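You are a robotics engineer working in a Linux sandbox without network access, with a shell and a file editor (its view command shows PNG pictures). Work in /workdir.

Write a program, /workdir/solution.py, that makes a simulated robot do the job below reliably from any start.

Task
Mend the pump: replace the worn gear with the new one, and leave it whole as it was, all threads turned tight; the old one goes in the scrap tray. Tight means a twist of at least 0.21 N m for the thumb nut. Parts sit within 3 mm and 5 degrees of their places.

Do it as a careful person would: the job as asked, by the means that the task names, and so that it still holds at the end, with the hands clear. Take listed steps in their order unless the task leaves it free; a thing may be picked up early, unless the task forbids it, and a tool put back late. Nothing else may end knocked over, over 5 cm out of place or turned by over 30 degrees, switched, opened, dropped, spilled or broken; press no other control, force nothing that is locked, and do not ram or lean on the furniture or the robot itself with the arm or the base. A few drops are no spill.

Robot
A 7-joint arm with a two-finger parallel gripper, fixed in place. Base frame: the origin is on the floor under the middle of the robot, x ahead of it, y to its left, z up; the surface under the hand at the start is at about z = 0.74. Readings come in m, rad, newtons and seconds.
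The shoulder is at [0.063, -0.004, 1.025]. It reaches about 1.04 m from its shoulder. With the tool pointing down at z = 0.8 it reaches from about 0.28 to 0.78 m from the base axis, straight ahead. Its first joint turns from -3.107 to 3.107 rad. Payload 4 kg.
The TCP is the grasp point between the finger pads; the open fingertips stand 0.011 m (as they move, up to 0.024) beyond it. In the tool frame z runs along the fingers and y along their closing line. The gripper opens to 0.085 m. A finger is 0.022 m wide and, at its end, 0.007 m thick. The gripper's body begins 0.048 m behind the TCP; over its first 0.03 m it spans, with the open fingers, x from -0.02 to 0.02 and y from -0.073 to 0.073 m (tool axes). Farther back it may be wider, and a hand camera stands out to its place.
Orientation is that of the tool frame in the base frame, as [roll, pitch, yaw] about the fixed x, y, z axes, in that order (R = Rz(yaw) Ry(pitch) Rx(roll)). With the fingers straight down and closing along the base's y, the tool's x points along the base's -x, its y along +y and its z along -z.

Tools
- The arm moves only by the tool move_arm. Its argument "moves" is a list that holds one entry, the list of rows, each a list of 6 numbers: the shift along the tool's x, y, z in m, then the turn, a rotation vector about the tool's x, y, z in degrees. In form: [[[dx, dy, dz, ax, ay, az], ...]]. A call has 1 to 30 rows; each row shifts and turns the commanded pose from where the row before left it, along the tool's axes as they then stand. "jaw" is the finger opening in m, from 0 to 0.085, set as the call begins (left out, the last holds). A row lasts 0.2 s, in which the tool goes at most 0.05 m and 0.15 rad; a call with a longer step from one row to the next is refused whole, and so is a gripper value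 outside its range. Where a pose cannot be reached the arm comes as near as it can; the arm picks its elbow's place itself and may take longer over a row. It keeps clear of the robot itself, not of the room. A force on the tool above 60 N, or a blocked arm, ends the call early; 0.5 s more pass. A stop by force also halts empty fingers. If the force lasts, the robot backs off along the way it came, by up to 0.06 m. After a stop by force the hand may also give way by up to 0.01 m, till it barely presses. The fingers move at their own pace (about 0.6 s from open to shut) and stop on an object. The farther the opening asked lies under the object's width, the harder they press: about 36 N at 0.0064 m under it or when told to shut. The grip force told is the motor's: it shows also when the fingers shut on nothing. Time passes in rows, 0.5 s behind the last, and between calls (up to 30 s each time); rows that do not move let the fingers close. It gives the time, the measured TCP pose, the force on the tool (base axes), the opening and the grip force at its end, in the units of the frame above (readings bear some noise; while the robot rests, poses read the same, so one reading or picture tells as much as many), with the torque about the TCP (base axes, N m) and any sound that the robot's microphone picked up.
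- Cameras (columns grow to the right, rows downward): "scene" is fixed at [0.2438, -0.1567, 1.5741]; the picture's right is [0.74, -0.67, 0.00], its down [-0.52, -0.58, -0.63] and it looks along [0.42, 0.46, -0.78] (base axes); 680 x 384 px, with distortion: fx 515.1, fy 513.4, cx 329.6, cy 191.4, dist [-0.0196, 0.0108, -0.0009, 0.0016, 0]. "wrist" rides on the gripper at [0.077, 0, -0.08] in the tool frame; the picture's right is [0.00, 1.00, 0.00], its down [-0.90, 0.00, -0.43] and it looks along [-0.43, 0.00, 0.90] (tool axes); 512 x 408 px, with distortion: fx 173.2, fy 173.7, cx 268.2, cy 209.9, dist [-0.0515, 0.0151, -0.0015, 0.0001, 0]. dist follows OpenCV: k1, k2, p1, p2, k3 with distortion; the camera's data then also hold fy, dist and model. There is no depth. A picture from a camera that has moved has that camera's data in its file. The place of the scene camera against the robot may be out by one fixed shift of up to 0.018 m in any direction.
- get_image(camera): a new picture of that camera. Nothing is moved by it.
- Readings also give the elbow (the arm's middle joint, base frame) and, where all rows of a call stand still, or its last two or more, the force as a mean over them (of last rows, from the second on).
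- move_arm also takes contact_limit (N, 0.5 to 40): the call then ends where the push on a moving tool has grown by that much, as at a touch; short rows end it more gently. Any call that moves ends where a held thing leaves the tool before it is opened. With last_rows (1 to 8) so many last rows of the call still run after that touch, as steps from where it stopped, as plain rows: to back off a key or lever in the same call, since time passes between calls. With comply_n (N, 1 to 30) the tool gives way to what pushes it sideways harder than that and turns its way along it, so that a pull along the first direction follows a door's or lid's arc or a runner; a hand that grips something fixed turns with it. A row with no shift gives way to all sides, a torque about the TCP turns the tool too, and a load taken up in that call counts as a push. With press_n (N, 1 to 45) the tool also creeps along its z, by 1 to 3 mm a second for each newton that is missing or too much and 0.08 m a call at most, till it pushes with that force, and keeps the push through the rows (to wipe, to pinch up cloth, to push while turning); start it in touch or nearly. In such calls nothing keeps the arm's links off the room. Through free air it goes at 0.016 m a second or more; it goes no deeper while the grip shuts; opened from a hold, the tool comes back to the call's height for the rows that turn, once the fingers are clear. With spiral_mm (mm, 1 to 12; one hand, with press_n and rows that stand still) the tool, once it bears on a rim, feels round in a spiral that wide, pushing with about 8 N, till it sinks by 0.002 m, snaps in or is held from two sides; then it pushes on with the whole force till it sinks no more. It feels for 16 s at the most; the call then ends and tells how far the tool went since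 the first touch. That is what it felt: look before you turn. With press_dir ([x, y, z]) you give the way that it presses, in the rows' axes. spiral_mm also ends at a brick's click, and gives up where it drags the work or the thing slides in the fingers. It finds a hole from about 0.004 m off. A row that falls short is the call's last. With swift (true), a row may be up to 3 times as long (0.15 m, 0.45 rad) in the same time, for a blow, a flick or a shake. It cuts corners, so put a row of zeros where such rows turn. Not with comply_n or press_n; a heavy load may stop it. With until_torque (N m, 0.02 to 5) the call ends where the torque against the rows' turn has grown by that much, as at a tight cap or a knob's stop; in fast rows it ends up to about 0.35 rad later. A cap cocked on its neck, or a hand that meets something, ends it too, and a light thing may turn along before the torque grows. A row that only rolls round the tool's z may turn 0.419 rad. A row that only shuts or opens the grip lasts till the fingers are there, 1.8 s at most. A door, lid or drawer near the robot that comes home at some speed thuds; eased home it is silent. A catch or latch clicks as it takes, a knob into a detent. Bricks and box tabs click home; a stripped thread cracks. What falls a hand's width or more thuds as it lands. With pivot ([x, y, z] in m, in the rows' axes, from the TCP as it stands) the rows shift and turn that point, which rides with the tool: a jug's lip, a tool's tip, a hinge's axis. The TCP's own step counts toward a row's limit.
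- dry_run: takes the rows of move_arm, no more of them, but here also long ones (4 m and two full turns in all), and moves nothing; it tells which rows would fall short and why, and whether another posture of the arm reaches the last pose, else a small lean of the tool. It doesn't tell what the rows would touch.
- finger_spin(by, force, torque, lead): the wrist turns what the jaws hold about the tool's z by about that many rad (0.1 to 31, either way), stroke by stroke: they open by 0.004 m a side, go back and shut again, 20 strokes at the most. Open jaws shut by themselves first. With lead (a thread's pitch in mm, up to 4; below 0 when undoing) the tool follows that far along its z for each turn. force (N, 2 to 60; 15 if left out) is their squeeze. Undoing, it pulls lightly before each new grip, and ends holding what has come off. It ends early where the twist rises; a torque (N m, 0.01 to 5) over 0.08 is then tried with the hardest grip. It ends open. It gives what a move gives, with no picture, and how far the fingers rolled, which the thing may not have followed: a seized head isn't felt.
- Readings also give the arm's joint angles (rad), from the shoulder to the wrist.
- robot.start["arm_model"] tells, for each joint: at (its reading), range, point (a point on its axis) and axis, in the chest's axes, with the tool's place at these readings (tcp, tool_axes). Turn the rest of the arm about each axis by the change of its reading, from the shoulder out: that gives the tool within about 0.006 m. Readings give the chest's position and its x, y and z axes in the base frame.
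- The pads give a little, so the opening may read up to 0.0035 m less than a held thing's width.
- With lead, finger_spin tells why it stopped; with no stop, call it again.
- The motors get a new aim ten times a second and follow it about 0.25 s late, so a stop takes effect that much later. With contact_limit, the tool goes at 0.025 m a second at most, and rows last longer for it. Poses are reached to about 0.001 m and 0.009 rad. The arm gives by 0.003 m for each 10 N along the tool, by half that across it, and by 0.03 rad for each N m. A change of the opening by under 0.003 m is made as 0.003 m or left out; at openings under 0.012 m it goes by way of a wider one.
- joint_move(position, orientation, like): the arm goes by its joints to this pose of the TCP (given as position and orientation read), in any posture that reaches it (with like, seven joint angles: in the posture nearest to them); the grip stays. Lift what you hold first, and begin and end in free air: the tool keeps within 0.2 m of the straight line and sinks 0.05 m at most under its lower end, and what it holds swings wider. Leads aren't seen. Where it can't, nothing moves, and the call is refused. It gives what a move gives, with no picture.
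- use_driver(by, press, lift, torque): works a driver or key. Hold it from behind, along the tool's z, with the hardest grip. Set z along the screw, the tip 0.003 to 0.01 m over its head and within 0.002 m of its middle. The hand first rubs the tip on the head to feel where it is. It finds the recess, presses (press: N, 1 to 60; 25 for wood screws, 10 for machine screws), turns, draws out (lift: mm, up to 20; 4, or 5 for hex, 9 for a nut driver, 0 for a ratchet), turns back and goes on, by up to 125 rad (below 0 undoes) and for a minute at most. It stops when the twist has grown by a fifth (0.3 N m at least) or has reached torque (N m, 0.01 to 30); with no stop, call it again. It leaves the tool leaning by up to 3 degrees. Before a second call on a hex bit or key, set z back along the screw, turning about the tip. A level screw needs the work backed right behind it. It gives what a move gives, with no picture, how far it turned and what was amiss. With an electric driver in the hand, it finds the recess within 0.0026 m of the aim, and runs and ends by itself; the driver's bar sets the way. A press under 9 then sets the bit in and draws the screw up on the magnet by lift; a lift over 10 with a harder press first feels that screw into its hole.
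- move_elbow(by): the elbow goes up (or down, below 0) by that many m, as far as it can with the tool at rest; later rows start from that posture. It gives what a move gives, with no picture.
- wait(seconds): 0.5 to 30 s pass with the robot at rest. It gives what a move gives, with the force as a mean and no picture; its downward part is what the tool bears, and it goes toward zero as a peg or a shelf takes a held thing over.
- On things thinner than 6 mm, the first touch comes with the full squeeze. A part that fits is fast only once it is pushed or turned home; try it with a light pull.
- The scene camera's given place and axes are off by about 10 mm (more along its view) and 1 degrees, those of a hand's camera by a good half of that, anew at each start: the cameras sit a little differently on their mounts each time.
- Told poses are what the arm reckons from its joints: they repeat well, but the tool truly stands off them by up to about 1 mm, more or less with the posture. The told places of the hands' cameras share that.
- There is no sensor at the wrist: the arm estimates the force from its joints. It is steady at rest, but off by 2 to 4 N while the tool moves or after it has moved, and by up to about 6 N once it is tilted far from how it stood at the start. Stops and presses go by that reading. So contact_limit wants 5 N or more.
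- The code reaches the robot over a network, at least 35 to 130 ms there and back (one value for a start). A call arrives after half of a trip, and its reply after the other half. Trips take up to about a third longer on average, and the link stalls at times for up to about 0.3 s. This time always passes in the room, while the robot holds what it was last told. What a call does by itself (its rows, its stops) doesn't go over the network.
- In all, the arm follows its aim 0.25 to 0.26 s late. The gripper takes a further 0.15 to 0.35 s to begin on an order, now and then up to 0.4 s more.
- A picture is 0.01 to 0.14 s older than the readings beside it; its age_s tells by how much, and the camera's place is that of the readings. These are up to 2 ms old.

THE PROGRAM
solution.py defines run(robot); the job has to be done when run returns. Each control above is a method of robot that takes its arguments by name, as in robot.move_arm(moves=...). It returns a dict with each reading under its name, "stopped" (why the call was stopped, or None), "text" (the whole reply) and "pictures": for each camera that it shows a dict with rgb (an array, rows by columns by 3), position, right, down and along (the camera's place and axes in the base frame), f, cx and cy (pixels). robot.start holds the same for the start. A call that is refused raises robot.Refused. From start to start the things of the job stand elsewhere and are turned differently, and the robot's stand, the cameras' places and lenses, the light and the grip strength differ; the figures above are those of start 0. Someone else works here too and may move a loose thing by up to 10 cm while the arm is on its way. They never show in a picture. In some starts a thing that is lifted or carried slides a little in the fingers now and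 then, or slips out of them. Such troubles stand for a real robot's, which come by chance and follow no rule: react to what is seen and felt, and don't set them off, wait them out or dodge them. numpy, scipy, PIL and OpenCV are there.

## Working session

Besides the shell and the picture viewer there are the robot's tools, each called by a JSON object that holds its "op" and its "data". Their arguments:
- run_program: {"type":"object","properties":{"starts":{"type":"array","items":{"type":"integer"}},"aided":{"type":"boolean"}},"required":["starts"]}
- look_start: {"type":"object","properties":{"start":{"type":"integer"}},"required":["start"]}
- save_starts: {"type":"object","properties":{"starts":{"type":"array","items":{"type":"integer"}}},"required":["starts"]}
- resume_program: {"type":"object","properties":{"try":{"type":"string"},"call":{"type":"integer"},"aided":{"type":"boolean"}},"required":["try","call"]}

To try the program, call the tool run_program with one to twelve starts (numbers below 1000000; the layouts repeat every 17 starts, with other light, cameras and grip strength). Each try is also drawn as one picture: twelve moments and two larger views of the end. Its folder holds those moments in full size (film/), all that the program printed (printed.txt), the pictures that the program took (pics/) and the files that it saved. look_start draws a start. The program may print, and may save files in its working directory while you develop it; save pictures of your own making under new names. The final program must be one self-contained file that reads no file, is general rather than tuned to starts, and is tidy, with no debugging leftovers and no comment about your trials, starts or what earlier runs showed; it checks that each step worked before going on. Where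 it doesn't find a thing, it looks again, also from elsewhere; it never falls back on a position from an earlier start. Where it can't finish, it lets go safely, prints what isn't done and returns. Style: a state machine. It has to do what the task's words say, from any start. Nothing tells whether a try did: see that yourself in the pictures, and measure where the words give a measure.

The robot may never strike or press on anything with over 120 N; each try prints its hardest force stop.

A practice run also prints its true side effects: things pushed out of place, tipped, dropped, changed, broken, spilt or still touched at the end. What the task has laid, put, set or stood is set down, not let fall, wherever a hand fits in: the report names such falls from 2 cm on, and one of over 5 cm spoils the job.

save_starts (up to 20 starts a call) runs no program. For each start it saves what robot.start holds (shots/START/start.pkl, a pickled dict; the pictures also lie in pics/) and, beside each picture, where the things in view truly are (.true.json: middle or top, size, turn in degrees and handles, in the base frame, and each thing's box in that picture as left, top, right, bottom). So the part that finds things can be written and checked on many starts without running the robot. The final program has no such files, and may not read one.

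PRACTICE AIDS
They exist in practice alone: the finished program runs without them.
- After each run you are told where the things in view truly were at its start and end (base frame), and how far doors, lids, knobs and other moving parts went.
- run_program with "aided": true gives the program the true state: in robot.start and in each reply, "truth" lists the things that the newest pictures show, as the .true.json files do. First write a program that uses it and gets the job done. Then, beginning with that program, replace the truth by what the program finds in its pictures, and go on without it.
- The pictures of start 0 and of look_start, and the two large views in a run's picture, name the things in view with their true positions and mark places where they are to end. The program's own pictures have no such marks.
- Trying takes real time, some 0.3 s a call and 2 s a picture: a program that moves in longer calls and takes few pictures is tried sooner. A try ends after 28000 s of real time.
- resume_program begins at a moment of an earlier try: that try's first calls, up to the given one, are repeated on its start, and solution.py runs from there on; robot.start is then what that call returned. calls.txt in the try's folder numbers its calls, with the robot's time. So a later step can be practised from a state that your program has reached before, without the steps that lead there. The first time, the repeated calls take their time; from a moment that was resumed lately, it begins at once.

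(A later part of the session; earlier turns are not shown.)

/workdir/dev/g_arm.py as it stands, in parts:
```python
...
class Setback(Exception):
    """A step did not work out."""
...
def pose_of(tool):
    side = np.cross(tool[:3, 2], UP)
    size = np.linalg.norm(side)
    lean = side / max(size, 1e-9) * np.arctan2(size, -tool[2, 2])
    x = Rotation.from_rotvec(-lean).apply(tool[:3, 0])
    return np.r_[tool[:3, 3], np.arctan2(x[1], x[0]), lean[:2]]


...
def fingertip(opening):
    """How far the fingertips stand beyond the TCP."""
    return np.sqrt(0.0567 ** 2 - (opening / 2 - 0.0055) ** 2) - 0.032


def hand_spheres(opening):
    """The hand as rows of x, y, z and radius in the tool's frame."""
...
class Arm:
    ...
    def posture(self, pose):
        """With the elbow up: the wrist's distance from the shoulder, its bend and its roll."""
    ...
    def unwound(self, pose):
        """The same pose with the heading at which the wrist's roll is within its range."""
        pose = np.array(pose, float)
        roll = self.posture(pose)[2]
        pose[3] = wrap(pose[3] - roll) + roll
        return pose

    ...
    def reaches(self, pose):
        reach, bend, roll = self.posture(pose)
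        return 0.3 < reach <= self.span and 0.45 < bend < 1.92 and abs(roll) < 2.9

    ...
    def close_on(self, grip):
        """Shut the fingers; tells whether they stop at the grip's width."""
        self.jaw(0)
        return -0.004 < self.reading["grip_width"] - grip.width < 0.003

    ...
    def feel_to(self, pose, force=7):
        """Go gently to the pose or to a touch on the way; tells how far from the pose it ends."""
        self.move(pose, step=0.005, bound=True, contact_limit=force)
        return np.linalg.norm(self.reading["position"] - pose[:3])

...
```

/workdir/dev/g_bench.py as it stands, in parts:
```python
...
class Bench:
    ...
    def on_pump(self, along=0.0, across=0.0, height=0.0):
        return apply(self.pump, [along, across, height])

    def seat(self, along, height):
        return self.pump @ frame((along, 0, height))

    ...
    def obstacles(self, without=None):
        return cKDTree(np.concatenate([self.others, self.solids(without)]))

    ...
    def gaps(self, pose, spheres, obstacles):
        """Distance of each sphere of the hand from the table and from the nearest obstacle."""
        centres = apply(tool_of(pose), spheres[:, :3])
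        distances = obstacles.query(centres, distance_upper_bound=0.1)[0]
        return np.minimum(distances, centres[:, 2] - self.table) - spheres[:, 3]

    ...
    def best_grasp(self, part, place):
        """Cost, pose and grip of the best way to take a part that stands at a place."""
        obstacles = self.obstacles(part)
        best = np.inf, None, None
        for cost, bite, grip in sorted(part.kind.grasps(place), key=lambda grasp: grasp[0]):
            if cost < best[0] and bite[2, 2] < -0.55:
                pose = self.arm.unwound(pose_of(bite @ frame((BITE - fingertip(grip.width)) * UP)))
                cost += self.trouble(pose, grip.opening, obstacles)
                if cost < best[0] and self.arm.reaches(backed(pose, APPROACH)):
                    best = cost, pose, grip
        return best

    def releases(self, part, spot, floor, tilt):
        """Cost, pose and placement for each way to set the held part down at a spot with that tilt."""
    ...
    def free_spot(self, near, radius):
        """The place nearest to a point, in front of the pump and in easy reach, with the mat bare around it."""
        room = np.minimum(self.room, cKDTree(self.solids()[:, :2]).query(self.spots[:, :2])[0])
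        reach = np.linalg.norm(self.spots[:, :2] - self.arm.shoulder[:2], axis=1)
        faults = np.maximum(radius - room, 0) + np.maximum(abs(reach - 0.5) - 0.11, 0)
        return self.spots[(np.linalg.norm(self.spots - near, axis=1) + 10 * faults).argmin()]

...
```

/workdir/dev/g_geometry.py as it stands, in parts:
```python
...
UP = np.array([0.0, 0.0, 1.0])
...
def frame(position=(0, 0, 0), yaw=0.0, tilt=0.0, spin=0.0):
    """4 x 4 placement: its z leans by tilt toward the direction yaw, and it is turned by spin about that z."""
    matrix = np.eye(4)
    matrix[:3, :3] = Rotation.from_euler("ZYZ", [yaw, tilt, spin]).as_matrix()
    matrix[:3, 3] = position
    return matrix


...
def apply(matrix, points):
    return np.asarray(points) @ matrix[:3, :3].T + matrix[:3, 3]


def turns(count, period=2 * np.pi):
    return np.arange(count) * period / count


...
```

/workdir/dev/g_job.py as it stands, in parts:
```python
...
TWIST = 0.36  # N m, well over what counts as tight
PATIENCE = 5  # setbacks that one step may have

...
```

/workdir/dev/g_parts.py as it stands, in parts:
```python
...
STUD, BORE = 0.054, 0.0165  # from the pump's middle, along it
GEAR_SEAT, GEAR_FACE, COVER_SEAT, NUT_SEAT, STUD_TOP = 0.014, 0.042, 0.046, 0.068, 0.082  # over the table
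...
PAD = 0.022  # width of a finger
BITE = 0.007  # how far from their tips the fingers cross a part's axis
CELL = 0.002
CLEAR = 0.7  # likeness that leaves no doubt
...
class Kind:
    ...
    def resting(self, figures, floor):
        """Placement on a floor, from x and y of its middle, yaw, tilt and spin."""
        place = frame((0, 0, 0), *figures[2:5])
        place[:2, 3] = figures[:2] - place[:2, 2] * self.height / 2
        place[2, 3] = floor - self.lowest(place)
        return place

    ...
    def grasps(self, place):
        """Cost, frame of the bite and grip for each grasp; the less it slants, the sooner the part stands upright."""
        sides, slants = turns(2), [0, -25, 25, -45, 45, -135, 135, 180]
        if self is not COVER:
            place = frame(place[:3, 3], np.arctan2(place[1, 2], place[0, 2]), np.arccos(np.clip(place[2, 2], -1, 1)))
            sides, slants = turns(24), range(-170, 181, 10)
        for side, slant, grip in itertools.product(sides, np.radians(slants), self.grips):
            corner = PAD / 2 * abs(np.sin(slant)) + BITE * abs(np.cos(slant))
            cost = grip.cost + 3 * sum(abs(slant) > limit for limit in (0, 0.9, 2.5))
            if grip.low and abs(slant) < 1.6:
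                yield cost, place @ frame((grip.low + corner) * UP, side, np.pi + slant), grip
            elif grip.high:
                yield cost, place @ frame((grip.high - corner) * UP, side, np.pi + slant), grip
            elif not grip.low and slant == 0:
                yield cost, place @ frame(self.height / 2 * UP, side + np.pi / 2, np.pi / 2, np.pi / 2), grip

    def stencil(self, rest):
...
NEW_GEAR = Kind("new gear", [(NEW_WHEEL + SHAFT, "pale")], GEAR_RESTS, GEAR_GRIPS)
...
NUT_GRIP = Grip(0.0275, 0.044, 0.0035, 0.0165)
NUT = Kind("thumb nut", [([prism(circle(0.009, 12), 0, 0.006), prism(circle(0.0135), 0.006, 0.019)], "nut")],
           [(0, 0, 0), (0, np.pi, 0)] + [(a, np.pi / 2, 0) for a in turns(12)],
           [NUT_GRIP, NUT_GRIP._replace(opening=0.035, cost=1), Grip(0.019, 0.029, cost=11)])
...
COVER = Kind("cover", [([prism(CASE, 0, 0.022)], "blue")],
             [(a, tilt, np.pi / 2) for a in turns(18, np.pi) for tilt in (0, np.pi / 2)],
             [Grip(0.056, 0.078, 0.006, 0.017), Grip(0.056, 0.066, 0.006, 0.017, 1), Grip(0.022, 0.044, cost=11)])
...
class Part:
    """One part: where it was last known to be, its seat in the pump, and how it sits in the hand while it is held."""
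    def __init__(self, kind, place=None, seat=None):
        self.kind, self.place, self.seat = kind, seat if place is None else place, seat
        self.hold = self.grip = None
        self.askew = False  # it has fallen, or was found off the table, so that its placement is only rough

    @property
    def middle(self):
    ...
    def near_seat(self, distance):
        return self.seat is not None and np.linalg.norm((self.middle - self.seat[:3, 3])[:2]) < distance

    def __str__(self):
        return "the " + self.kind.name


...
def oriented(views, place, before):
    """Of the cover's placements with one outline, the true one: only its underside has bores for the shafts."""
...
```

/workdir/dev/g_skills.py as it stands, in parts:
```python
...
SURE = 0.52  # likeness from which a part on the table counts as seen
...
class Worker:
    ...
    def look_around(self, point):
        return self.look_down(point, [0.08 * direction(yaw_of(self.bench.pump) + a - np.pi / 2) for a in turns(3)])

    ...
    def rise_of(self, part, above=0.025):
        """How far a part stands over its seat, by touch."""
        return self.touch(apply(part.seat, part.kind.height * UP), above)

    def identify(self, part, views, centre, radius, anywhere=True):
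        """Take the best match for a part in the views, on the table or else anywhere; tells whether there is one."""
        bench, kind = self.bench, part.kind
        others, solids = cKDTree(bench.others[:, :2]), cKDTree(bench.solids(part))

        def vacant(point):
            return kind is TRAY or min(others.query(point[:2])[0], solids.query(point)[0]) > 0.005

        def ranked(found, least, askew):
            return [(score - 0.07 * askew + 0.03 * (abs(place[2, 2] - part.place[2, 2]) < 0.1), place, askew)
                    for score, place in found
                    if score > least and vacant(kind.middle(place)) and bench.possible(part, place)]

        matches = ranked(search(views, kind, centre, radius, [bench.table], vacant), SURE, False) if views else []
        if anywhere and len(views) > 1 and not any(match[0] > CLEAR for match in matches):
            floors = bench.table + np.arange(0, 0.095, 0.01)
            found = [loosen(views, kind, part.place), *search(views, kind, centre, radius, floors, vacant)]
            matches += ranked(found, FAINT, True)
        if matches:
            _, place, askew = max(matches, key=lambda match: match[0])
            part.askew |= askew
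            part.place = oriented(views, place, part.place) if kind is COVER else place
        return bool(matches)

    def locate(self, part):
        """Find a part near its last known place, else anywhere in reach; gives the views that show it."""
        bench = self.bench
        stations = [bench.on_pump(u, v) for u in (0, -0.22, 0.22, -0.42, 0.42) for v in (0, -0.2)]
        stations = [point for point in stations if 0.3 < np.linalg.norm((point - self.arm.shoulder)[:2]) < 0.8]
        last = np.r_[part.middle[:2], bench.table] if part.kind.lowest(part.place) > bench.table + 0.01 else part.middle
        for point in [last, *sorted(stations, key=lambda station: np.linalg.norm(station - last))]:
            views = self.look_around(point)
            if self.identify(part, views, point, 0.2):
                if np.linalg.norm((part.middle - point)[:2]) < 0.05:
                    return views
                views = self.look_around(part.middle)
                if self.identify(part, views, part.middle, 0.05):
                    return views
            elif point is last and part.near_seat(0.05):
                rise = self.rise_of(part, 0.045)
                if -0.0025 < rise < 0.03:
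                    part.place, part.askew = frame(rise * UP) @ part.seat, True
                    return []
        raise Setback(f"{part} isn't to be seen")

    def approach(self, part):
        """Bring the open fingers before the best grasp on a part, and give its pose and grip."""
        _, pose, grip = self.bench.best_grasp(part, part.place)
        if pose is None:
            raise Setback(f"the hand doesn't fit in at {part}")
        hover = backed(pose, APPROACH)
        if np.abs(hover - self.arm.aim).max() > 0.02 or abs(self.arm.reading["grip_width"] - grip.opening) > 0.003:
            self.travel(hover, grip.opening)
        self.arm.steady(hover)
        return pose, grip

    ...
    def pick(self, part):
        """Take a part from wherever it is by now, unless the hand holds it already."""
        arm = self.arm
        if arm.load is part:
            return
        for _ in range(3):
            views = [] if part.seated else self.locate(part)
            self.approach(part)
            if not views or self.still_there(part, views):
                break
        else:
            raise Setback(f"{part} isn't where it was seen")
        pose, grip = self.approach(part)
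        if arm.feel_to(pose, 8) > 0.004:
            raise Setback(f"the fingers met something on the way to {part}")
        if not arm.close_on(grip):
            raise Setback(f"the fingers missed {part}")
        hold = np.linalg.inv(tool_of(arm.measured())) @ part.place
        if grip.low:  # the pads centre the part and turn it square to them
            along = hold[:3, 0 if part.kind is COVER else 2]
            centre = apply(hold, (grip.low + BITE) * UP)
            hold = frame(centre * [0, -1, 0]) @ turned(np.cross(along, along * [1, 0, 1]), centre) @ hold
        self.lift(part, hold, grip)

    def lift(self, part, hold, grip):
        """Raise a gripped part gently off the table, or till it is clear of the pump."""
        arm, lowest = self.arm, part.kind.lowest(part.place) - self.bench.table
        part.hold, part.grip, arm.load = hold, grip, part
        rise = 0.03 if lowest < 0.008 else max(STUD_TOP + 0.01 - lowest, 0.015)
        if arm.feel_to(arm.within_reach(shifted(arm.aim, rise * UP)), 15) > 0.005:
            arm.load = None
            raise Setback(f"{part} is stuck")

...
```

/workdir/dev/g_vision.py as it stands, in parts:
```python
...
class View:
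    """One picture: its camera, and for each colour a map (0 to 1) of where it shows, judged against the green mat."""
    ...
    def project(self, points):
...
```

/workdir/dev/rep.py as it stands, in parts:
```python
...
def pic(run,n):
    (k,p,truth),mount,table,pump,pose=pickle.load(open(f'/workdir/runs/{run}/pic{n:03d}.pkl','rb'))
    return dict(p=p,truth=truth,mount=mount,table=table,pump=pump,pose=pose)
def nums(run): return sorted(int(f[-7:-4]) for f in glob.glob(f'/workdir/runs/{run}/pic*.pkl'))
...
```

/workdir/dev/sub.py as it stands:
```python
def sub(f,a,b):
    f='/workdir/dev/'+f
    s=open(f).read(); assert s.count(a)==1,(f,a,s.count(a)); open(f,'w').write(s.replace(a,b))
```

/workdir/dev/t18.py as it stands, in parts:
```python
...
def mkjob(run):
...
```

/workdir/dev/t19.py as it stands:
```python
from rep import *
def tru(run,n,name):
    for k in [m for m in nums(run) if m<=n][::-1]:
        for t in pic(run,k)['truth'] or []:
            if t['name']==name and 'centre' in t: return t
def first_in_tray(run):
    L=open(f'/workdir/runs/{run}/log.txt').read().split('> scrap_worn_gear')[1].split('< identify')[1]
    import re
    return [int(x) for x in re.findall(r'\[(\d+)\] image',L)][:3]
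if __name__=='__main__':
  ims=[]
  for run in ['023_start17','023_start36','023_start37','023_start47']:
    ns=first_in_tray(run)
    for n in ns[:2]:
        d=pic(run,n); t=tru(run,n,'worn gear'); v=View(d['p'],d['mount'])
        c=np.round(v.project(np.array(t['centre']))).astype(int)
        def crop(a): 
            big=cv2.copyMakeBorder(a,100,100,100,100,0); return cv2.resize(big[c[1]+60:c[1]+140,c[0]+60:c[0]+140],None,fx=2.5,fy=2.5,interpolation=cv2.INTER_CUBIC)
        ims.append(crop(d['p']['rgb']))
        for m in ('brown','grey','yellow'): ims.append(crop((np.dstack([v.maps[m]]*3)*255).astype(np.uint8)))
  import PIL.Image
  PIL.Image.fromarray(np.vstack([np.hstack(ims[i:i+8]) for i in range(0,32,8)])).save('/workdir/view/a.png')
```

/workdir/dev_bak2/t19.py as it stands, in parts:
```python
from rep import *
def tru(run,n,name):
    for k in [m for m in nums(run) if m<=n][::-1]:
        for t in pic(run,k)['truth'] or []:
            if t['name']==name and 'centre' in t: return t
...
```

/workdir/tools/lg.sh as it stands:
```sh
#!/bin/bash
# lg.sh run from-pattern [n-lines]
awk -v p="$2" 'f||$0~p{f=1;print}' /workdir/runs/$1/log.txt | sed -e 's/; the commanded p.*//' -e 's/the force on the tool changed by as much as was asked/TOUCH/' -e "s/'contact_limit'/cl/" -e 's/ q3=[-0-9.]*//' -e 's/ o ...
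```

```bash
cd /workdir/runs; L=/workdir/tools/lg.sh; $L 026_start2 '> scrap_worn_gear' 48 200 | cut -c1-230; echo ======; $L 026_start0 'FORCED DROP new gear' 26 200
```

```text
> scrap_worn_gear (real 382)
> pick worn gear (real 382)
 [176] move6 {'jaw': 0.03} t=363.6 p=[0.6098 0.2336 0.857 ] h=2.093 q7=1.17 F=[0.5, -1.7, -1.9] Mz=-0.04 w=0.0301 
 [177] move1 t=364.5 p=[0.61 0.2334 0.8573] h=2.091 q7=1.17 F=[0.4, -1.7, -1.9] Mz=-0.04 w=0.0301 
 [178] move1 t=365.3 p=[0.6091 0.2322 0.8573] h=2.098 q7=1.18 F=[-0.6, 0.0, -2.3] Mz=-0.04 w=0.0301 
 [179] move1 t=366.2 p=[0.6092 0.2322 0.8572] h=2.1 q7=1.18 F=[-0.6, 0.0, -2.3] Mz=-0.05 w=0.0301 
 [180] move1 t=367.0 p=[0.6091 0.2334 0.8571] h=2.091 q7=1.17 F=[0.2, -0.3, -1.7] Mz=0.08 w=0.0301 
 [181] move10 {cl: 8} t=369.6 p=[0.6093 0.2335 0.8116] h=2.091 q7=1.15 F=[0.6, -0.3, -1.8] Mz=0.09 w=0.0301 
 [182] move1 {'jaw': 0} t=370.9 p=[0.6094 0.2334 0.8117] h=2.091 q7=1.15 F=[0.7, -0.3, -1.7] Mz=0.07 w=0.0115 
> lift worn gear (real 389)
 [183] move16 {cl: 15} t=373.3 p=[0.6088 0.2332 0.8597] h=2.091 q7=1.18 F=[-0.5, 0.5, -2.2] Mz=-0.01 w=0.0 stopped in row 10: the held thing left the tool
!! SETBACK the worn gear slipped out of the fingers
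> get_clear (real 391)
 [184] move1 {'jaw': 0.012} t=374.3 p=[0.6089 0.2333 0.8598] h=2.091 q7=1.18 F=[-0.6, 0.6, -2.4] Mz=-0.01 w=0.0122 
 [185] move4 {cl: 15} t=375.7 p=[0.6086 0.2329 0.8788] h=2.091 q7=1.19 F=[-1.0, 0.2, -3.1] Mz=-0.12 w=0.0122 
> scrap_worn_gear (real 393)
 [186] move8 {'jaw': 0.085} t=379.1 p=[0.6203 0.0038 0.8988] h=2.092 q7=1.51 F=[0.0, 0.0, -2.1] Mz=-0.06 w=0.0851 
 [187] image
 [188] move6 {'jaw': 0.085} t=381.3 p=[ 0.7408 -0.0649 0.8984] h=2.092 q7=1.94 F=[-1.8, -0.6, -1.4] Mz=-0.04 w=0.0851 
 [189] image
 [190] move6 {'jaw': 0.085} t=383.4 p=[0.7405 0.0736 0.8998] h=2.091 q7=1.74 F=[-0.5, -0.5, -1.8] Mz=-0.04 w=0.0851 
 [191] image 
 T worn gear [0.61, 0.233, 0.779] y-71.0 t0
 search scrap tray 3 0.77 [0.6779 0.0425 0.7514] t0 y-0.3 | 0.77 [0.6779 0.0424 0.7514] t0 y179.4 | 0.77 [0.678 0.0426 0.7514] t0 y-0.4
< identify True [0.6779 0.0425 0.7514] t0 askew False
> pick worn gear (real 402)
 [192] move7 {'jaw': 0.085} t=386.1 p=[0.5511 0.1937 0.8983] h=2.091 q7=1.11 F=[-0.1, -0.9, -0.6] Mz=-0.07 w=0.0851 
 [193] image
 [194] move6 {'jaw': 0.085} t=388.3 p=[0.6713 0.124 0.8985] h=2.091 q7=1.46 F=[0.4, -0.4, -2.1] Mz=-0.03 w=0.0851 
 [195] image
 [196] move6 {'jaw': 0.085} t=390.6 p=[0.6718 0.2628 0.899 ] h=2.091 q7=1.36 F=[-0.9, -0.8, -1.4] Mz=0.0 w=0.0851 
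 [197] image
 search worn gear 3 0.28 [0.6044 0.2353 0.7559] t91 y-172.2 | 0.27 [0.6038 0.2348 0.7569] t121 y-61.3 | 0.26 [0.6058 0.2215 0.7561] t89 y3.1
 search worn gear 3 0.49 [0.6188 0.2127 0.8457] t92 y-87.1 | 0.46 [0.6321 0.2088 0.8671] t88 y85.6 | 0.46 [0.6321 0.2088 0.8671] t88 y85.6
< identify True [0.6078 0.2314 0.7866] t12 askew True
 [198] move4 {'jaw': 0.03} t=399.8 p=[0.5933 0.2397 0.8636] h=2.04 q7=0.90 F=[1.0, 0.4, -0.7] Mz=-0.05 w=0.0294 
 [199] move1 t=400.6 p=[0.5948 0.2402 0.8646] h=2.04 q7=0.90 F=[-0.2, 0.3, -1.3] Mz=0.08 w=0.0294 
 [200] move1 t=401.5 p=[0.5939 0.2412 0.8643] h=2.04 q7=0.90 F=[-0.5, -0.6, -1.6] Mz=0.12 w=0.0294 
 [201] image
 search worn gear 4 0.28 [0.6211 0.2212 0.7628] t31 y-57.3 | 0.25 [0.6208 0.2334 0.7562] t119 y-113.7 | 0.24 [0.6206 0.2215 0.7628] t31 y-59.8
 search worn gear 4 0.43 [0.6111 0.2346 0.7759] t144 y-147.5 | 0.43 [0.6079 0.2284 0.788 ] t28 y-105.4 | 0.42 [0.6134 0.2258 0.7797] t121 y92.1
< identify True [0.6079 0.2284 0.788 ] t28 askew True
 [202] move8 {'jaw': 0.03} t=409.3 p=[0.59 0.1945 0.8572] h=1.946 q7=0.94 F=[-2.2, -0.8, -0.8] Mz=-0.28 w=0.0294 
 [203] move1 t=410.2 p=[0.5902 0.1946 0.8574] h=1.946 q7=0.94 F=[-2.2, -0.8, -0.8] Mz=-0.28 w=0.0294 
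 [204] move9 {cl: 8} t=412.6 p=[0.6005 0.2142 0.8186] h=1.941 q7=0.88 F=[-1.7, -1.4, -1.3] Mz=-0.21 w=0.0294 
 [205] move1 {'jaw': 0} t=413.8 p=[0.6017 0.2136 0.8214] h=1.943 q7=0.88 F=[-0.8, -1.9, 3.5] Mz=-0.17 w=0.0 
!! SETBACK the fingers missed the worn gear
> get_clear (real 438)
======
## FORCED DROP new gear 6 9
 [279] move6 t=512.5 p=[0.5447 0.2853 0.8819] h=1.883 q7=0.89 F=[-1.8, 0.6, 0.7] Mz=-0.01 w=0.0119 
 [280] move3 {'jaw': 0.022} t=513.6 p=[0.6091 0.2329 0.8936] h=1.901 q7=1.09 F=[-0.3, 1.0, 1.4] Mz=0.07 w=0.0217 
 [281] move1 {'jaw': 0} t=514.8 p=[0.6092 0.233 0.8936] h=1.909 q7=1.09 F=[-0.9, 0.3, 1.8] Mz=0.12 w=0.0 
!! SETBACK the new gear slipped out of the fingers
> get_clear (real 561)
 [282] move1 {'jaw': 0.012} t=515.9 p=[0.6092 0.2331 0.8937] h=1.909 q7=1.09 F=[-1.0, 0.3, 1.9] Mz=0.12 w=0.0119 
 [283] move1 {cl: 15} t=516.7 p=[0.6092 0.233 0.8936] h=1.909 q7=1.09 F=[-1.0, 0.3, 1.8] Mz=0.12 w=0.0119 
> fit_new_gear (real 562)
 [284] move3 {'jaw': 0.085} t=518.6 p=[0.6245 0.2243 0.87 ] h=1.908 q7=1.11 F=[-0.3, 0.5, 1.3] Mz=0.12 w=0.0847 
 [285] image 
 T new gear [0.615, 0.23, 0.789] y-133.0 t78
< teeth light mean 0.78 amp 0.35 phase 0.1
> pick new gear (real 564)
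 [286] move5 {'jaw': 0.085} t=520.5 p=[0.5444 0.1913 0.8995] h=1.907 q7=1.02 F=[-1.1, -0.5, 0.9] Mz=0.09 w=0.0847 
 [287] image
 [288] move6 {'jaw': 0.085} t=522.5 p=[0.6638 0.1212 0.8984] h=1.907 q7=1.32 F=[-0.2, 0.1, -0.4] Mz=0.08 w=0.0847 
 [289] image
 [290] move6 {'jaw': 0.085} t=524.5 p=[0.6829 0.2739 0.8998] h=2.43 q7=1.78 F=[1.1, -0.7, 1.3] Mz=0.07 w=0.0847 
 [291] image
 search new gear 3 0.31 [0.5834 0.3334 0.7637] t30 y58.9 | 0.30 [0.6372 0.1611 0.7572] t119 y50.4 | 0.30 [0.5789 0.3276 0.7638] t31 y-92.1
 search new gear 3 0.65 [0.6148 0.2305 0.7879] t79 y16.0 | 0.65 [0.6148 0.2305 0.7879] t79 y16.1 | 0.49 [0.6132 0.231 0.7929] t49 y-28.9
< identify True [0.6148 0.2305 0.7879] t79 askew True
!! SETBACK the hand doesn't fit in at the new gear
> get_clear (real 583)
 [292] move1 {'jaw': 0.085} t=536.7 p=[0.6829 0.2734 0.8995] h=2.428 q7=1.78 F=[0.6, -0.5, 1.1] Mz=0.08 w=0.0847 
```

```bash
cd /workdir/runs; L=/workdir/tools/lg.sh; sed -n 571,775p 026_start14/log.txt | grep -E "T thumb|^< |^> p|search|jaw': 0\}" | cut -c1-200 | head -60; echo =====; sed -n 194,240p 026_start10/log.txt | grep -E "T thumb|^< |^> |search|jaw': 0\}|!!" | cut -c1-200
```

```text
        T thumb nut [0.442, 0.566, 0.754] y-74.0 t90
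  search thumb nut 3 0.44 [0.6604 0.155  0.7538] t90 y-72.1 | 0.41 [0.6607 0.1547 0.7539] t90 y-84.7 | 0.40 [0.6648 0.1539 0.7539] t90 y-103.2
  search thumb nut 3 0.74 [0.5515 0.137  0.7746] t94 y169.0 | 0.73 [0.5539 0.1361 0.7748] t91 y-58.7 | 0.73 [0.5515 0.1338 0.7724] t177 y179.5
< identify True [0.5515 0.137  0.7746] t94 askew True
  search thumb nut 3 
  search thumb nut 3 
< identify False [0.5515 0.137  0.7746] t94 askew True
  search thumb nut 3 0.20 [0.6    0.252  0.7539] t90 y161.1 | 0.19 [0.5994 0.2469 0.7538] t90 y16.1 | 0.18 [0.5992 0.2474 0.7539] t90 y14.7
  search thumb nut 3 0.60 [0.5734 0.1367 0.7938] t98 y-84.7 | 0.58 [0.5719 0.1389 0.7932] t96 y145.1 | 0.57 [0.5743 0.14   0.7957] t96 y114.5
< identify False [0.5515 0.137  0.7746] t94 askew True
  search thumb nut 3 
  search thumb nut 3 0.38 [0.6556 0.3435 0.7683] t91 y84.8 | 0.35 [0.6548 0.34   0.767 ] t93 y-171.4 | 0.34 [0.6567 0.3649 0.8342] t86 y-173.4
< identify True [0.6556 0.3435 0.7683] t91 askew True
  search thumb nut 3 
  search thumb nut 3 0.36 [0.6383 0.3233 0.7787] t87 y165.6 | 0.34 [0.639  0.3254 0.7909] t86 y-84.5 | 0.34 [0.636  0.3221 0.7791] t93 y112.2
< identify False [0.6556 0.3435 0.7683] t91 askew True
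  search thumb nut 3 
  search thumb nut 3 0.48 [0.6394 0.3174 0.7749] t74 y-83.8 | 0.47 [0.5948 0.2901 0.8263] t90 y-41.2 | 0.47 [0.5971 0.2909 0.823 ] t93 y69.7
< identify False [0.6556 0.3435 0.7683] t91 askew True
  search thumb nut 3 0.75 [0.4432 0.5641 0.7539] t90 y105.4 | 0.74 [0.4431 0.5644 0.7538] t90 y-72.3 | 0.67 [0.4419 0.5645 0.7499] t180 y-177.2
< identify True [0.4432 0.5641 0.7539] t90 askew True
  search thumb nut 3 0.76 [0.4433 0.5646 0.7539] t89 y122.3 | 0.76 [0.4432 0.5648 0.7539] t89 y115.5 | 0.67 [0.4419 0.5637 0.7499] t180 y-179.1
< identify True [0.4433 0.5646 0.7539] t89 askew True
> pick thumb nut (real 844)
  search thumb nut 3 0.76 [0.4433 0.5649 0.7539] t90 y114.0 | 0.76 [0.4433 0.5647 0.7539] t89 y153.0 | 0.67 [0.4419 0.5637 0.7499] t180 y175.5
< identify True [0.4433 0.5649 0.7539] t90 askew True
  search thumb nut 4 0.74 [0.4435 0.5651 0.7538] t89 y109.9 | 0.74 [0.4435 0.5652 0.7539] t90 y117.7 | 0.64 [0.4406 0.5644 0.7499] t0 y-3.2
< identify True [0.4435 0.5651 0.7538] t89 askew True
  [441] move1 {'jaw': 0} t=780.5 p=[0.4266 0.5609 0.7668] o=[-3.14, -0.688, 0.248] q7=-1.97 q3=0.1 F=[-1.0, 1.5, 2.5] Mz=0.04 w=0.0275 
< lift [0.0125 0.     0.0272] tilt 130.0 yaw -171.1 Grip(width=0.0275, opening=0.044, low=0.0035, high=0.0165, cost=0)
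> pick thumb nut (real 865)
> park (real 865)
> pick thumb nut (real 876)
        T thumb nut [0.508, 0.249, 0.754] y-134.0 t90
  search thumb nut 3 0.79 [0.5087 0.2482 0.7538] t90 y48.5 | 0.78 [0.5086 0.2481 0.7538] t90 y45.3 | 0.67 [0.5081 0.2503 0.7538] t90 y-90.4
< identify True [0.5087 0.2482 0.7538] t90 askew False
  search thumb nut 4 0.76 [0.5088 0.248  0.7539] t90 y53.5 | 0.75 [0.5088 0.248  0.7539] t90 y58.2 | 0.65 [0.5087 0.2498 0.7539] t90 y-158.0
< identify True [0.5088 0.248  0.7539] t90 askew False
  [457] move1 {'jaw': 0} t=808.3 p=[0.4961 0.2604 0.7679] o=[3.14, -0.697, -0.757] q7=-2.27 q3=0.3 F=[-1.3, -1.6, 3.0] Mz=0.28 w=0.0275 
< lift [0.0119 0.     0.0283] tilt 130.2 yaw -176.9 Grip(width=0.0275, opening=0.044, low=0.0035, high=0.0165, cost=0)
> park (real 893)
> pick thumb nut (real 902)
        T thumb nut [0.507, 0.248, 0.754] y-135.0 t90
  search thumb nut 3 0.79 [0.5076 0.2472 0.7538] t90 y43.0 | 0.79 [0.5077 0.2473 0.7539] t90 y43.8 | 0.68 [0.5071 0.2495 0.7538] t90 y-92.4
< identify True [0.5076 0.2472 0.7538] t90 askew False
  search thumb nut 4 0.76 [0.5078 0.247  0.7538] t90 y45.7 | 0.76 [0.5079 0.2471 0.7538] t90 y47.9 | 0.65 [0.5076 0.249  0.7539] t90 y-100.2
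< identify True [0.5078 0.247  0.7538] t90 askew False
  [474] move1 {'jaw': 0} t=834.5 p=[0.4952 0.2604 0.7668] o=[3.14, -0.691, -0.799] q7=-2.23 q3=0.3 F=[-0.6, -0.4, -0.6] Mz=-0.1 w=0.0275 
< lift [ 0.0131 -0.      0.0278] tilt 129.8 yaw -167.9 Grip(width=0.0275, opening=0.044, low=0.0035, high=0.0165, cost=0)
> park (real 922)
> pick thumb nut (real 929)
        T thumb nut [0.513, 0.255, 0.754] y-133.0 t90
  search thumb nut 3 0.79 [0.5131 0.2548 0.7539] t90 y47.9 | 0.79 [0.513  0.2547 0.7538] t90 y46.0 | 0.67 [0.5126 0.2569 0.7539] t90 y-90.2
< identify True [0.5131 0.2548 0.7539] t90 askew False
  search thumb nut 4 0.75 [0.5133 0.2546 0.7539] t90 y57.3 | 0.75 [0.5132 0.2545 0.7539] t90 y49.9 | 0.64 [0.5132 0.2565 0.7539] t90 y-103.6
< identify True [0.5133 0.2546 0.7539] t90 askew False
  [490] move1 {'jaw': 0} t=860.3 p=[0.4999 0.2663 0.767 ] o=[3.137, -0.691, -0.737] q7=-2.17 q3=0.4 F=[-0.9, 0.5, 2.4] Mz=0.15 w=0.0275 
< lift [ 0.0127 -0.      0.0276] tilt 129.9 yaw -176.6 Grip(width=0.0275, opening=0.044, low=0.0035, high=0.0165, cost=0)
> park (real 949)
> pick thumb nut (real 956)
=====
!! SETBACK the thumb nut slipped out of the fingers
> get_clear (real 357)
> remove_nuts (real 359)
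        T thumb nut [0.488, 0.432, 0.749] y-28.0 t0 
        T thumb nut [0.61, 0.246, 0.825] y38.0 t0
  search thumb nut 3 0.23 [0.5621 0.2924 0.7528] t90 y155.8 | 0.22 [0.5543 0.2964 0.7528] t90 y-1.8 | 0.22 [0.5554 0.2907 0.7528] t90 y-89.0
  search thumb nut 3 0.77 [0.6108 0.2465 0.8292] t174 y-178.8 | 0.76 [0.6102 0.2463 0.8232] t6 y-2.2 | 0.76 [0.611  0.2443 0.8276] t108 y-66.7
< identify True [0.6108 0.2465 0.8292] t174 askew True
> unscrew thumb nut (real 369)
> touch (real 369)
< touch 7.8 mm
  [175] move1 {'jaw': 0} t=360.9 p=[0.6101 0.2468 0.8418] o=[-3.14, 0.004, -2.079] q7=-2.54 q3=-0.1 F=[3.2, 2.6, 0.5] Mz=0.16 w=0.0275 
> lift thumb nut (real 387)
< lift [0.     0.     0.0276] tilt 180.0 yaw 180.0 Grip(width=0.0275, opening=0.044, low=0.0035, high=0.0165, cost=0)
> pick thumb nut (real 389)
> park (real 389)
!! SETBACK there is no way to set the thumb nut down
> get_clear (real 389)
> park (real 391)
> remove_nuts (real 397)
> pick thumb nut (real 397)
        T thumb nut [0.458, 0.32, 0.749] y125.0 t0
```

```bash
cd /workdir/runs; awk '/\[453\]/{f=1} f{print} /\[468\]/{exit}' 026_start14/log.txt | cut -c1-190; cd ../dev; cat > t25.py <<'E'
from t19 import *
run='026_start14'; ns=[n for n in nums(run) if 430<n<475]; ims=[]
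for n in ns:
    d=pic(run,n); T=[t for t in d['truth'] if t['name']=='thumb nut' and t['tilt']>5]
    if not T: continue
    v=View(d['p'],d['mount']); c=np.round(v.project(np.array(T[0]['centre']))).astype(int)
    big=cv2.copyMakeBorder(d['p']['rgb'],100,100,100,100,0); im=cv2.resize(big[c[1]+70:c[1]+130,c[0]+70:c[0]+130],None,fx=5,fy=5,interpolation=cv2.INTER_CUBIC)
    im=np.clip(im*1.6,0,255).astype(np.uint8); cv2.putText(im,str(n),(5,20),0,.7,(255,255,0),2); ims.append(im)
import PIL.Image
ims=ims[:12]; PIL.Image.fromarray(np.vstack([np.hstack(ims[i:i+4]) for i in range(0,12,4)])).save('/workdir/view/a.png')
print(T[0])
E
python3 t25.py
```

```text
  [453] move9 {'jaw': 0.044} t=802.6 p=[0.4751 0.2809 0.8016] o=[3.14, -0.696, -0.771] q7=-2.25 q3=0.3 F=[-1.0, -0.4, 2.7] Mz=0.09 w=0.0448 
  [454] image
  search thumb nut 4 0.76 [0.5088 0.248  0.7539] t90 y53.5 | 0.75 [0.5088 0.248  0.7539] t90 y58.2 | 0.65 [0.5087 0.2498 0.7539] t90 y-158.0
< identify True [0.5088 0.248  0.7539] t90 askew False
  [455] move1  t=803.9 p=[0.4751 0.2805 0.802 ] o=[3.141, -0.695, -0.763] q7=-2.24 q3=0.3 F=[-0.6, 0.0, 0.5] Mz=0.02 w=0.0448 
  [456] move10 {'contact_limit': 8} t=806.5 p=[0.496  0.2602 0.7668] o=[3.141, -0.695, -0.763] q7=-2.27 q3=0.3 F=[-0.9, 0.4, 1.3] Mz=0.22 w=0.0448 
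  [457] move1 {'jaw': 0} t=808.3 p=[0.4961 0.2604 0.7679] o=[3.14, -0.697, -0.757] q7=-2.27 q3=0.3 F=[-1.3, -1.6, 3.0] Mz=0.28 w=0.0275 
> lift thumb nut (real 892)
  [458] move7 {'contact_limit': 15} t=810.3 p=[0.4954 0.2601 0.7971] o=[3.14, -0.693, -0.757] q7=-2.22 q3=0.3 F=[-0.7, -0.5, -1.7] Mz=0.09 w=0.0275 
< lift [0.0119 0.     0.0283] tilt 130.2 yaw -176.9 Grip(width=0.0275, opening=0.044, low=0.0035, high=0.0165, cost=0)
> park (real 893)
  [459] move5  t=812.9 p=[0.4954 0.2619 0.7928] o=[-3.141, -0.701, -0.78] q7=-2.24 q3=0.3 F=[-1.6, -1.0, 1.3] Mz=0.18 w=0.0275 
  [460] move8 {'contact_limit': 7} t=815.0 p=[0.4964 0.2609 0.7673] o=[-3.142, -0.7, -0.78] q7=-2.27 q3=0.3 F=[-1.7, 0.2, 0.8] Mz=0.08 w=0.0273 stopped in row 8: the force on the tool change
  [461] move1 {'jaw': 0.044} t=816.2 p=[0.4963 0.2609 0.7673] o=[-3.142, -0.7, -0.78] q7=-2.27 q3=0.3 F=[-1.7, 0.2, 1.1] Mz=0.09 w=0.0443 
  [462] move1  t=817.7 p=[0.4769 0.2812 0.8009] o=[-3.14, -0.7, -0.789] q7=-2.24 q3=0.3 F=[-2.2, -0.1, 1.4] Mz=0.18 w=0.0443 
> pick thumb nut (real 902)
  [463] move8 {'jaw': 0.085} t=820.0 p=[0.3971 0.2807 0.9011] o=[-3.141, -0.002, -0.784] q7=-1.53 q3=-0.1 F=[-0.3, -0.9, 0.0] Mz=0.1 w=0.0848 
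  [464] image 
        T thumb nut [0.507, 0.248, 0.754] y-135.0 t90
  [465] move6 {'jaw': 0.085} t=822.8 p=[0.5164 0.2118 0.9001] o=[-3.141, -0.002, -0.784] q7=-1.26 q3=-0.1 F=[-0.8, -0.4, 1.5] Mz=0.11 w=0.0848 
  [466] image
  [467] move6 {'jaw': 0.085} t=824.9 p=[0.5171 0.3498 0.901 ] o=[3.14, -0.002, -0.784] q7=-1.48 q3=-0.1 F=[-0.2, 0.6, 0.4] Mz=0.0 w=0.0848 
  [468] imageTraceback (most recent call last):
  File "/workdir/dev/t25.py", line 10, in <module>
    ims=ims[:12]; PIL.Image.fromarray(np.vstack([np.hstack(ims[i:i+4]) for i in range(0,12,4)])).save('/workdir/view/a.png')
                                      ~~~~~~~~~^^^^^^^^^^^^^^^^^^^^^^^^^^^^^^^^^^^^^^^^^^^^^^^^
    return _nx.concatenate(arrs, 0, dtype=dtype, casting=casting)
           ~~~~~~~~~~~~~~~^^^^^^^^^^^^^^^^^^^^^^^^^^^^^^^^^^^^^^^
ValueError: all the input array dimensions except for the concatenation axis must match exactly, but along dimension 1, the array at index 0 has size 1200 and the array at index 2 has size 900
```

View /workdir/view/a.png

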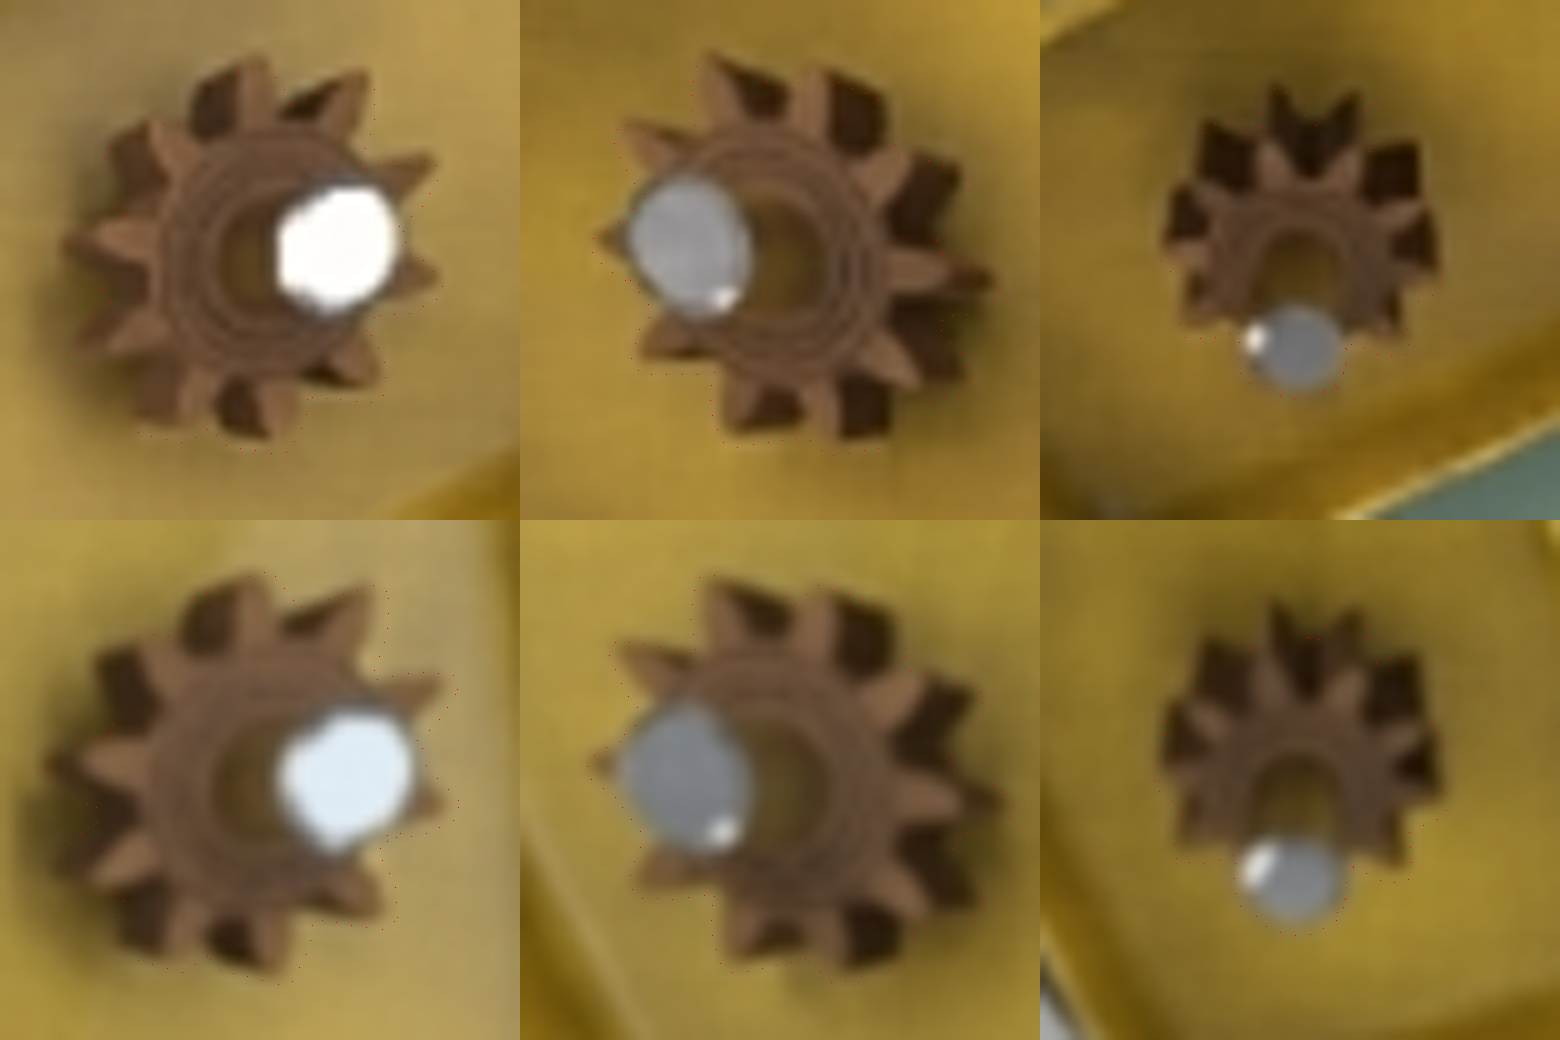

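```bash
cd /workdir/dev; cat > t26.py <<'E'
from t18 import *
job=mkjob('026_start14'); b=job.bench; b.parts=[job.cover,job.tray]
nut=Part(NUT); nut.grip=NUT_GRIP
from scipy.spatial.transform import Rotation as R
H=np.eye(4); H[:3,3]=[0.0119,0,0.0283]; s=np.radians(50)
for sg in (1,-1):
    H[:3,:3]=np.array([[-np.cos(s),0,sg*np.sin(s)],[0,1,0],[-sg*np.sin(s),0,-np.cos(s)]]); nut.hold=H; job.arm.load=nut
    spot=np.array([0.508,0.249,b.table]); print(sg,len(list(b.releases(nut,spot,b.table,0))))
    for yaw in turns(8):
        place=NUT.resting(np.r_[spot[:2],yaw,0,0],b.table); pose=job.arm.unwound(pose_of(place@np.linalg.inv(H)))
        g=b.gaps(pose,hand_spheres(0.044),b.obstacles()); print(np.round(job.arm.posture(pose),2),job.arm.reaches(pose),g.argmin(),round(g.min(),4))
E
python3 t26.py
```

```text
1 0
[0.76 2.29 2.69] False 29 -0.0305
[ 0.78  2.33 -2.89] False 0 -0.0132
[ 0.69  1.74 -2.53] True 0 -0.0132
[ 0.51  1.06 -2.62] True 0 -0.0132
[0.32 0.95 3.01] False 0 -0.0132
[ 0.28  1.12 -2.98] False 0 -0.0132
[0.45 0.92 2.76] True 0 -0.0132
[0.64 1.52 2.52] True 0 -0.0132
-1 0
[ 0.32  0.91 -0.05] True 27 -0.0026
[0.29 1.04 0.11] False 27 -0.0026
[ 0.45  0.92 -0.42] True 27 -0.0026
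[ 0.63  1.5  -0.63] True 27 -0.01
[ 0.74  2.3  -0.47] False 27 -0.0244
[0.76 2.35 0.26] False 27 -0.0099
[0.67 1.71 0.6 ] True 27 -0.0026
[0.51 1.06 0.55] True 27 -0.0026
```

```bash
cd /workdir/dev; python3 - <<'E'
from sub import sub
sub('g_parts.py','''        """Cost, frame of the bite and grip for each grasp; the less it slants, the sooner the part stands upright."""
''','''        """Cost, frame of the fingertips and grip for each grasp.

        The more it slants, the more grasps it takes to stand the part up; the camera limits the slant on its side."""
''')
sub('g_parts.py','''        for side, slant, grip in itertools.product(sides, np.radians(slants), self.grips):
            corner = PAD / 2 * abs(np.sin(slant)) + BITE * abs(np.cos(slant))
            cost = grip.cost + 3 * sum(abs(slant) > limit for limit in (0, 0.9, 2.5))
            if grip.low and abs(slant) < 1.6:
                yield cost, place @ frame((grip.low + corner) * UP, side, np.pi + slant), grip
            elif grip.high:
                yield cost, place @ frame((grip.high - corner) * UP, side, np.pi + slant), grip
            elif not grip.low and slant == 0:
                yield cost, place @ frame(self.height / 2 * UP, side + np.pi / 2, np.pi / 2, np.pi / 2), grip
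''','''        for side, slant, grip, bite in itertools.product(sides, np.radians(slants), self.grips, (BITE, 0.003)):
            corner = PAD / 2 * abs(np.sin(slant)) + bite * abs(np.cos(slant))
            cost = grip.cost + 3 * sum([slant != 0, abs(slant - 0.09) > 0.88, abs(slant - 0.09) > 2.45, bite < BITE])
            if grip.low and abs(slant) < 1.6:
                axis = frame((grip.low + corner) * UP, side, np.pi + slant)
            elif grip.high:
                axis = frame((grip.high - corner) * UP, side, np.pi + slant)
            elif not grip.low and slant == 0:
                axis = frame(self.height / 2 * UP, side + np.pi / 2, np.pi / 2, np.pi / 2)
            else:
                continue
            yield cost, place @ axis @ frame(bite * UP), grip
''')
sub('g_parts.py','''cross a part's axis
''','''cross a part's axis, where there is room
''')
sub('g_bench.py','''        for cost, bite, grip in sorted(part.kind.grasps(place), key=lambda grasp: grasp[0]):
            if cost < best[0] and bite[2, 2] < -0.55:
                pose = self.arm.unwound(pose_of(bite @ frame((BITE - fingertip(grip.width)) * UP)))''','''        for cost, tips, grip in sorted(part.kind.grasps(place), key=lambda grasp: grasp[0]):
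            if cost < best[0] and tips[2, 2] < -0.55:
                pose = self.arm.unwound(pose_of(tips @ frame(-fingertip(grip.width) * UP)))''')
sub('g_parts.py','''so that its placement is only rough
''','''so that its placement is only rough
        self.tried = []  # the placements at which grasps were tried since it was last held
''')
sub('g_parts.py','''    def __str__(self):
        return "the " + self.kind.name
''','''    def failures(self, place):
        """How many grasps have failed on it at about that placement."""
        axis = [0 * UP, 0.03 * UP]
        return sum(np.abs(apply(place, axis) - apply(tried, axis)).max() < 0.005 for tried in self.tried)

    def __str__(self):
        return "the " + self.kind.name
''')
sub('g_parts.py',"the placements at which grasps were tried since it was last held","the placements at which grasps have failed since it was last held")
sub('g_skills.py','''on the table or else anywhere; tells whether there is one."""''','''on the table or else anywhere; gives its score, 0 for none."""''')
sub('g_skills.py','''            return [(score - 0.07 * askew + 0.03 * (abs(place[2, 2] - part.place[2, 2]) < 0.1), place, askew)
                    for score, place in found
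''','''            found = [(score - 0.12 * part.failures(place), place) for score, place in found]
            return [(score - 0.07 * askew + 0.03 * (abs(place[2, 2] - part.place[2, 2]) < 0.1), place, askew)
                    for score, place in found
''')
sub('g_skills.py','''        if matches:
            _, place, askew = max(matches, key=lambda match: match[0])
            part.askew |= askew
            part.place = oriented(views, place, part.place) if kind is COVER else place
        return bool(matches)
''','''        if not matches:
            return 0
        score, place, askew = max(matches, key=lambda match: match[0])
        part.place = oriented(views, place, part.place) if kind is COVER else place
        part.askew |= askew
        return score

    def feel_for(self, part, highest):
        """Whether the fingers feel a part in its seat, or up to so far over it."""
        rise = self.rise_of(part, 0.045)
        place = frame(rise * UP) @ part.seat
        felt = -0.0025 < rise < highest and not part.failures(place)
        if felt:
            part.place, part.askew = place, True
        return felt
''')
sub('g_skills.py','''        for point in [last, *sorted(stations, key=lambda station: np.linalg.norm(station - last))]:
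            views = self.look_around(point)
            if self.identify(part, views, point, 0.2):
''','''        over_seat = part.near_seat(0.05)
        for point in [last, *sorted(stations, key=lambda station: np.linalg.norm(station - last))]:
            views = self.look_around(point)
            score = self.identify(part, views, point, 0.2)
            if point is last and over_seat and score < SURE and self.feel_for(part, 0.0025 if score else 0.03):
                return []
            if score:
''')
sub('g_skills.py','''            elif point is last and part.near_seat(0.05):
                rise = self.rise_of(part, 0.045)
                if -0.0025 < rise < 0.03:
                    part.place, part.askew = frame(rise * UP) @ part.seat, True
                    return []
''','')
sub('g_skills.py','''        if pose is None:
            raise Setback(f"the hand doesn't fit in at {part}")''','''        if pose is None:
            part.tried.append(part.place)
            raise Setback(f"the hand doesn't fit in at {part}")''')
sub('g_skills.py','''        if arm.feel_to(pose, 8) > 0.004:
            raise Setback(f"the fingers met something on the way to {part}")
        if not arm.close_on(grip):
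            raise Setback(f"the fingers missed {part}")
''','''        if arm.feel_to(pose, 8) > 0.004 or not arm.close_on(grip):
            part.tried.append(part.place)
            raise Setback(f"the fingers didn't get hold of {part}")
''')
sub('g_skills.py','''        part.hold, part.grip, arm.load = hold, grip, part
''','''        part.hold, part.grip, part.tried, arm.load = hold, grip, [], part
''')
sub('g_job.py','PATIENCE = 5','PATIENCE = 8')
E
cat > t26.py <<'E'
from t18 import *
job=mkjob('026_start10'); b=job.bench; b.parts=[job.cover,job.tray,job.new,Part(NUT,frame((0.488,0.432,b.table)))]
nut=Part(NUT); nut.grip=NUT_GRIP; nut.hold=frame((0,0,0.0276),0,np.pi); job.arm.load=nut
spot=b.free_spot(b.on_pump(0.13,-0.12),0.06); print(spot,len(list(b.releases(nut,spot,b.table,0))), len(b.others))
near=b.others[np.linalg.norm(b.others[:,:2]-spot[:2],axis=1)<0.1]; print(len(near),near[:5])
for yaw in turns(8):
    place=NUT.resting(np.r_[spot[:2],yaw,0,0],b.table); pose=job.arm.unwound(pose_of(place@np.linalg.inv(nut.hold)))
    g=b.gaps(pose,hand_spheres(0.044),b.obstacles()); print(np.round(job.arm.posture(pose),2),job.arm.reaches(pose),g.argmin(),round(g.min(),4))
job=mkjob('026_start0'); b=job.bench; b.parts=[job.tray,Part(NEW_GEAR,seat=b.seat(-BORE,GEAR_SEAT))]
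D=[pic('026_start0',n) for n in (287,289,291)]; V=[View(d['p'],d['mount']) for d in D]
g=Part(NEW_GEAR,frame((0.609,0.233,0.83))); print(job.identify(g,V,np.array([0.609,0.233,0.74]),0.2),g.middle,g.place[:3,2]); t0=time.time(); print(b.best_grasp(g,g.place),time.time()-t0)
E
python3 t26.py
```

```text
[0.3777 0.2285 0.7393] 0 16636
0 []
[0.39 0.45 2.52] False 0 0.0046
[ 0.39  0.45 -2.98] False 0 0.0046
[ 0.39  0.45 -2.19] False 0 0.0046
[ 0.39  0.45 -1.41] False 0 0.0046
[ 0.39  0.45 -0.62] False 0 0.0046
[0.39 0.45 0.16] False 0 0.0046
[0.39 0.45 0.95] False 0 0.0046
[0.39 0.45 1.73] False 0 0.0046
0.5807212591171265 [0.6148 0.2305 0.7879] [ 0.7329 -0.6554  0.1826]
(inf, None, None) 0.583467960357666
```

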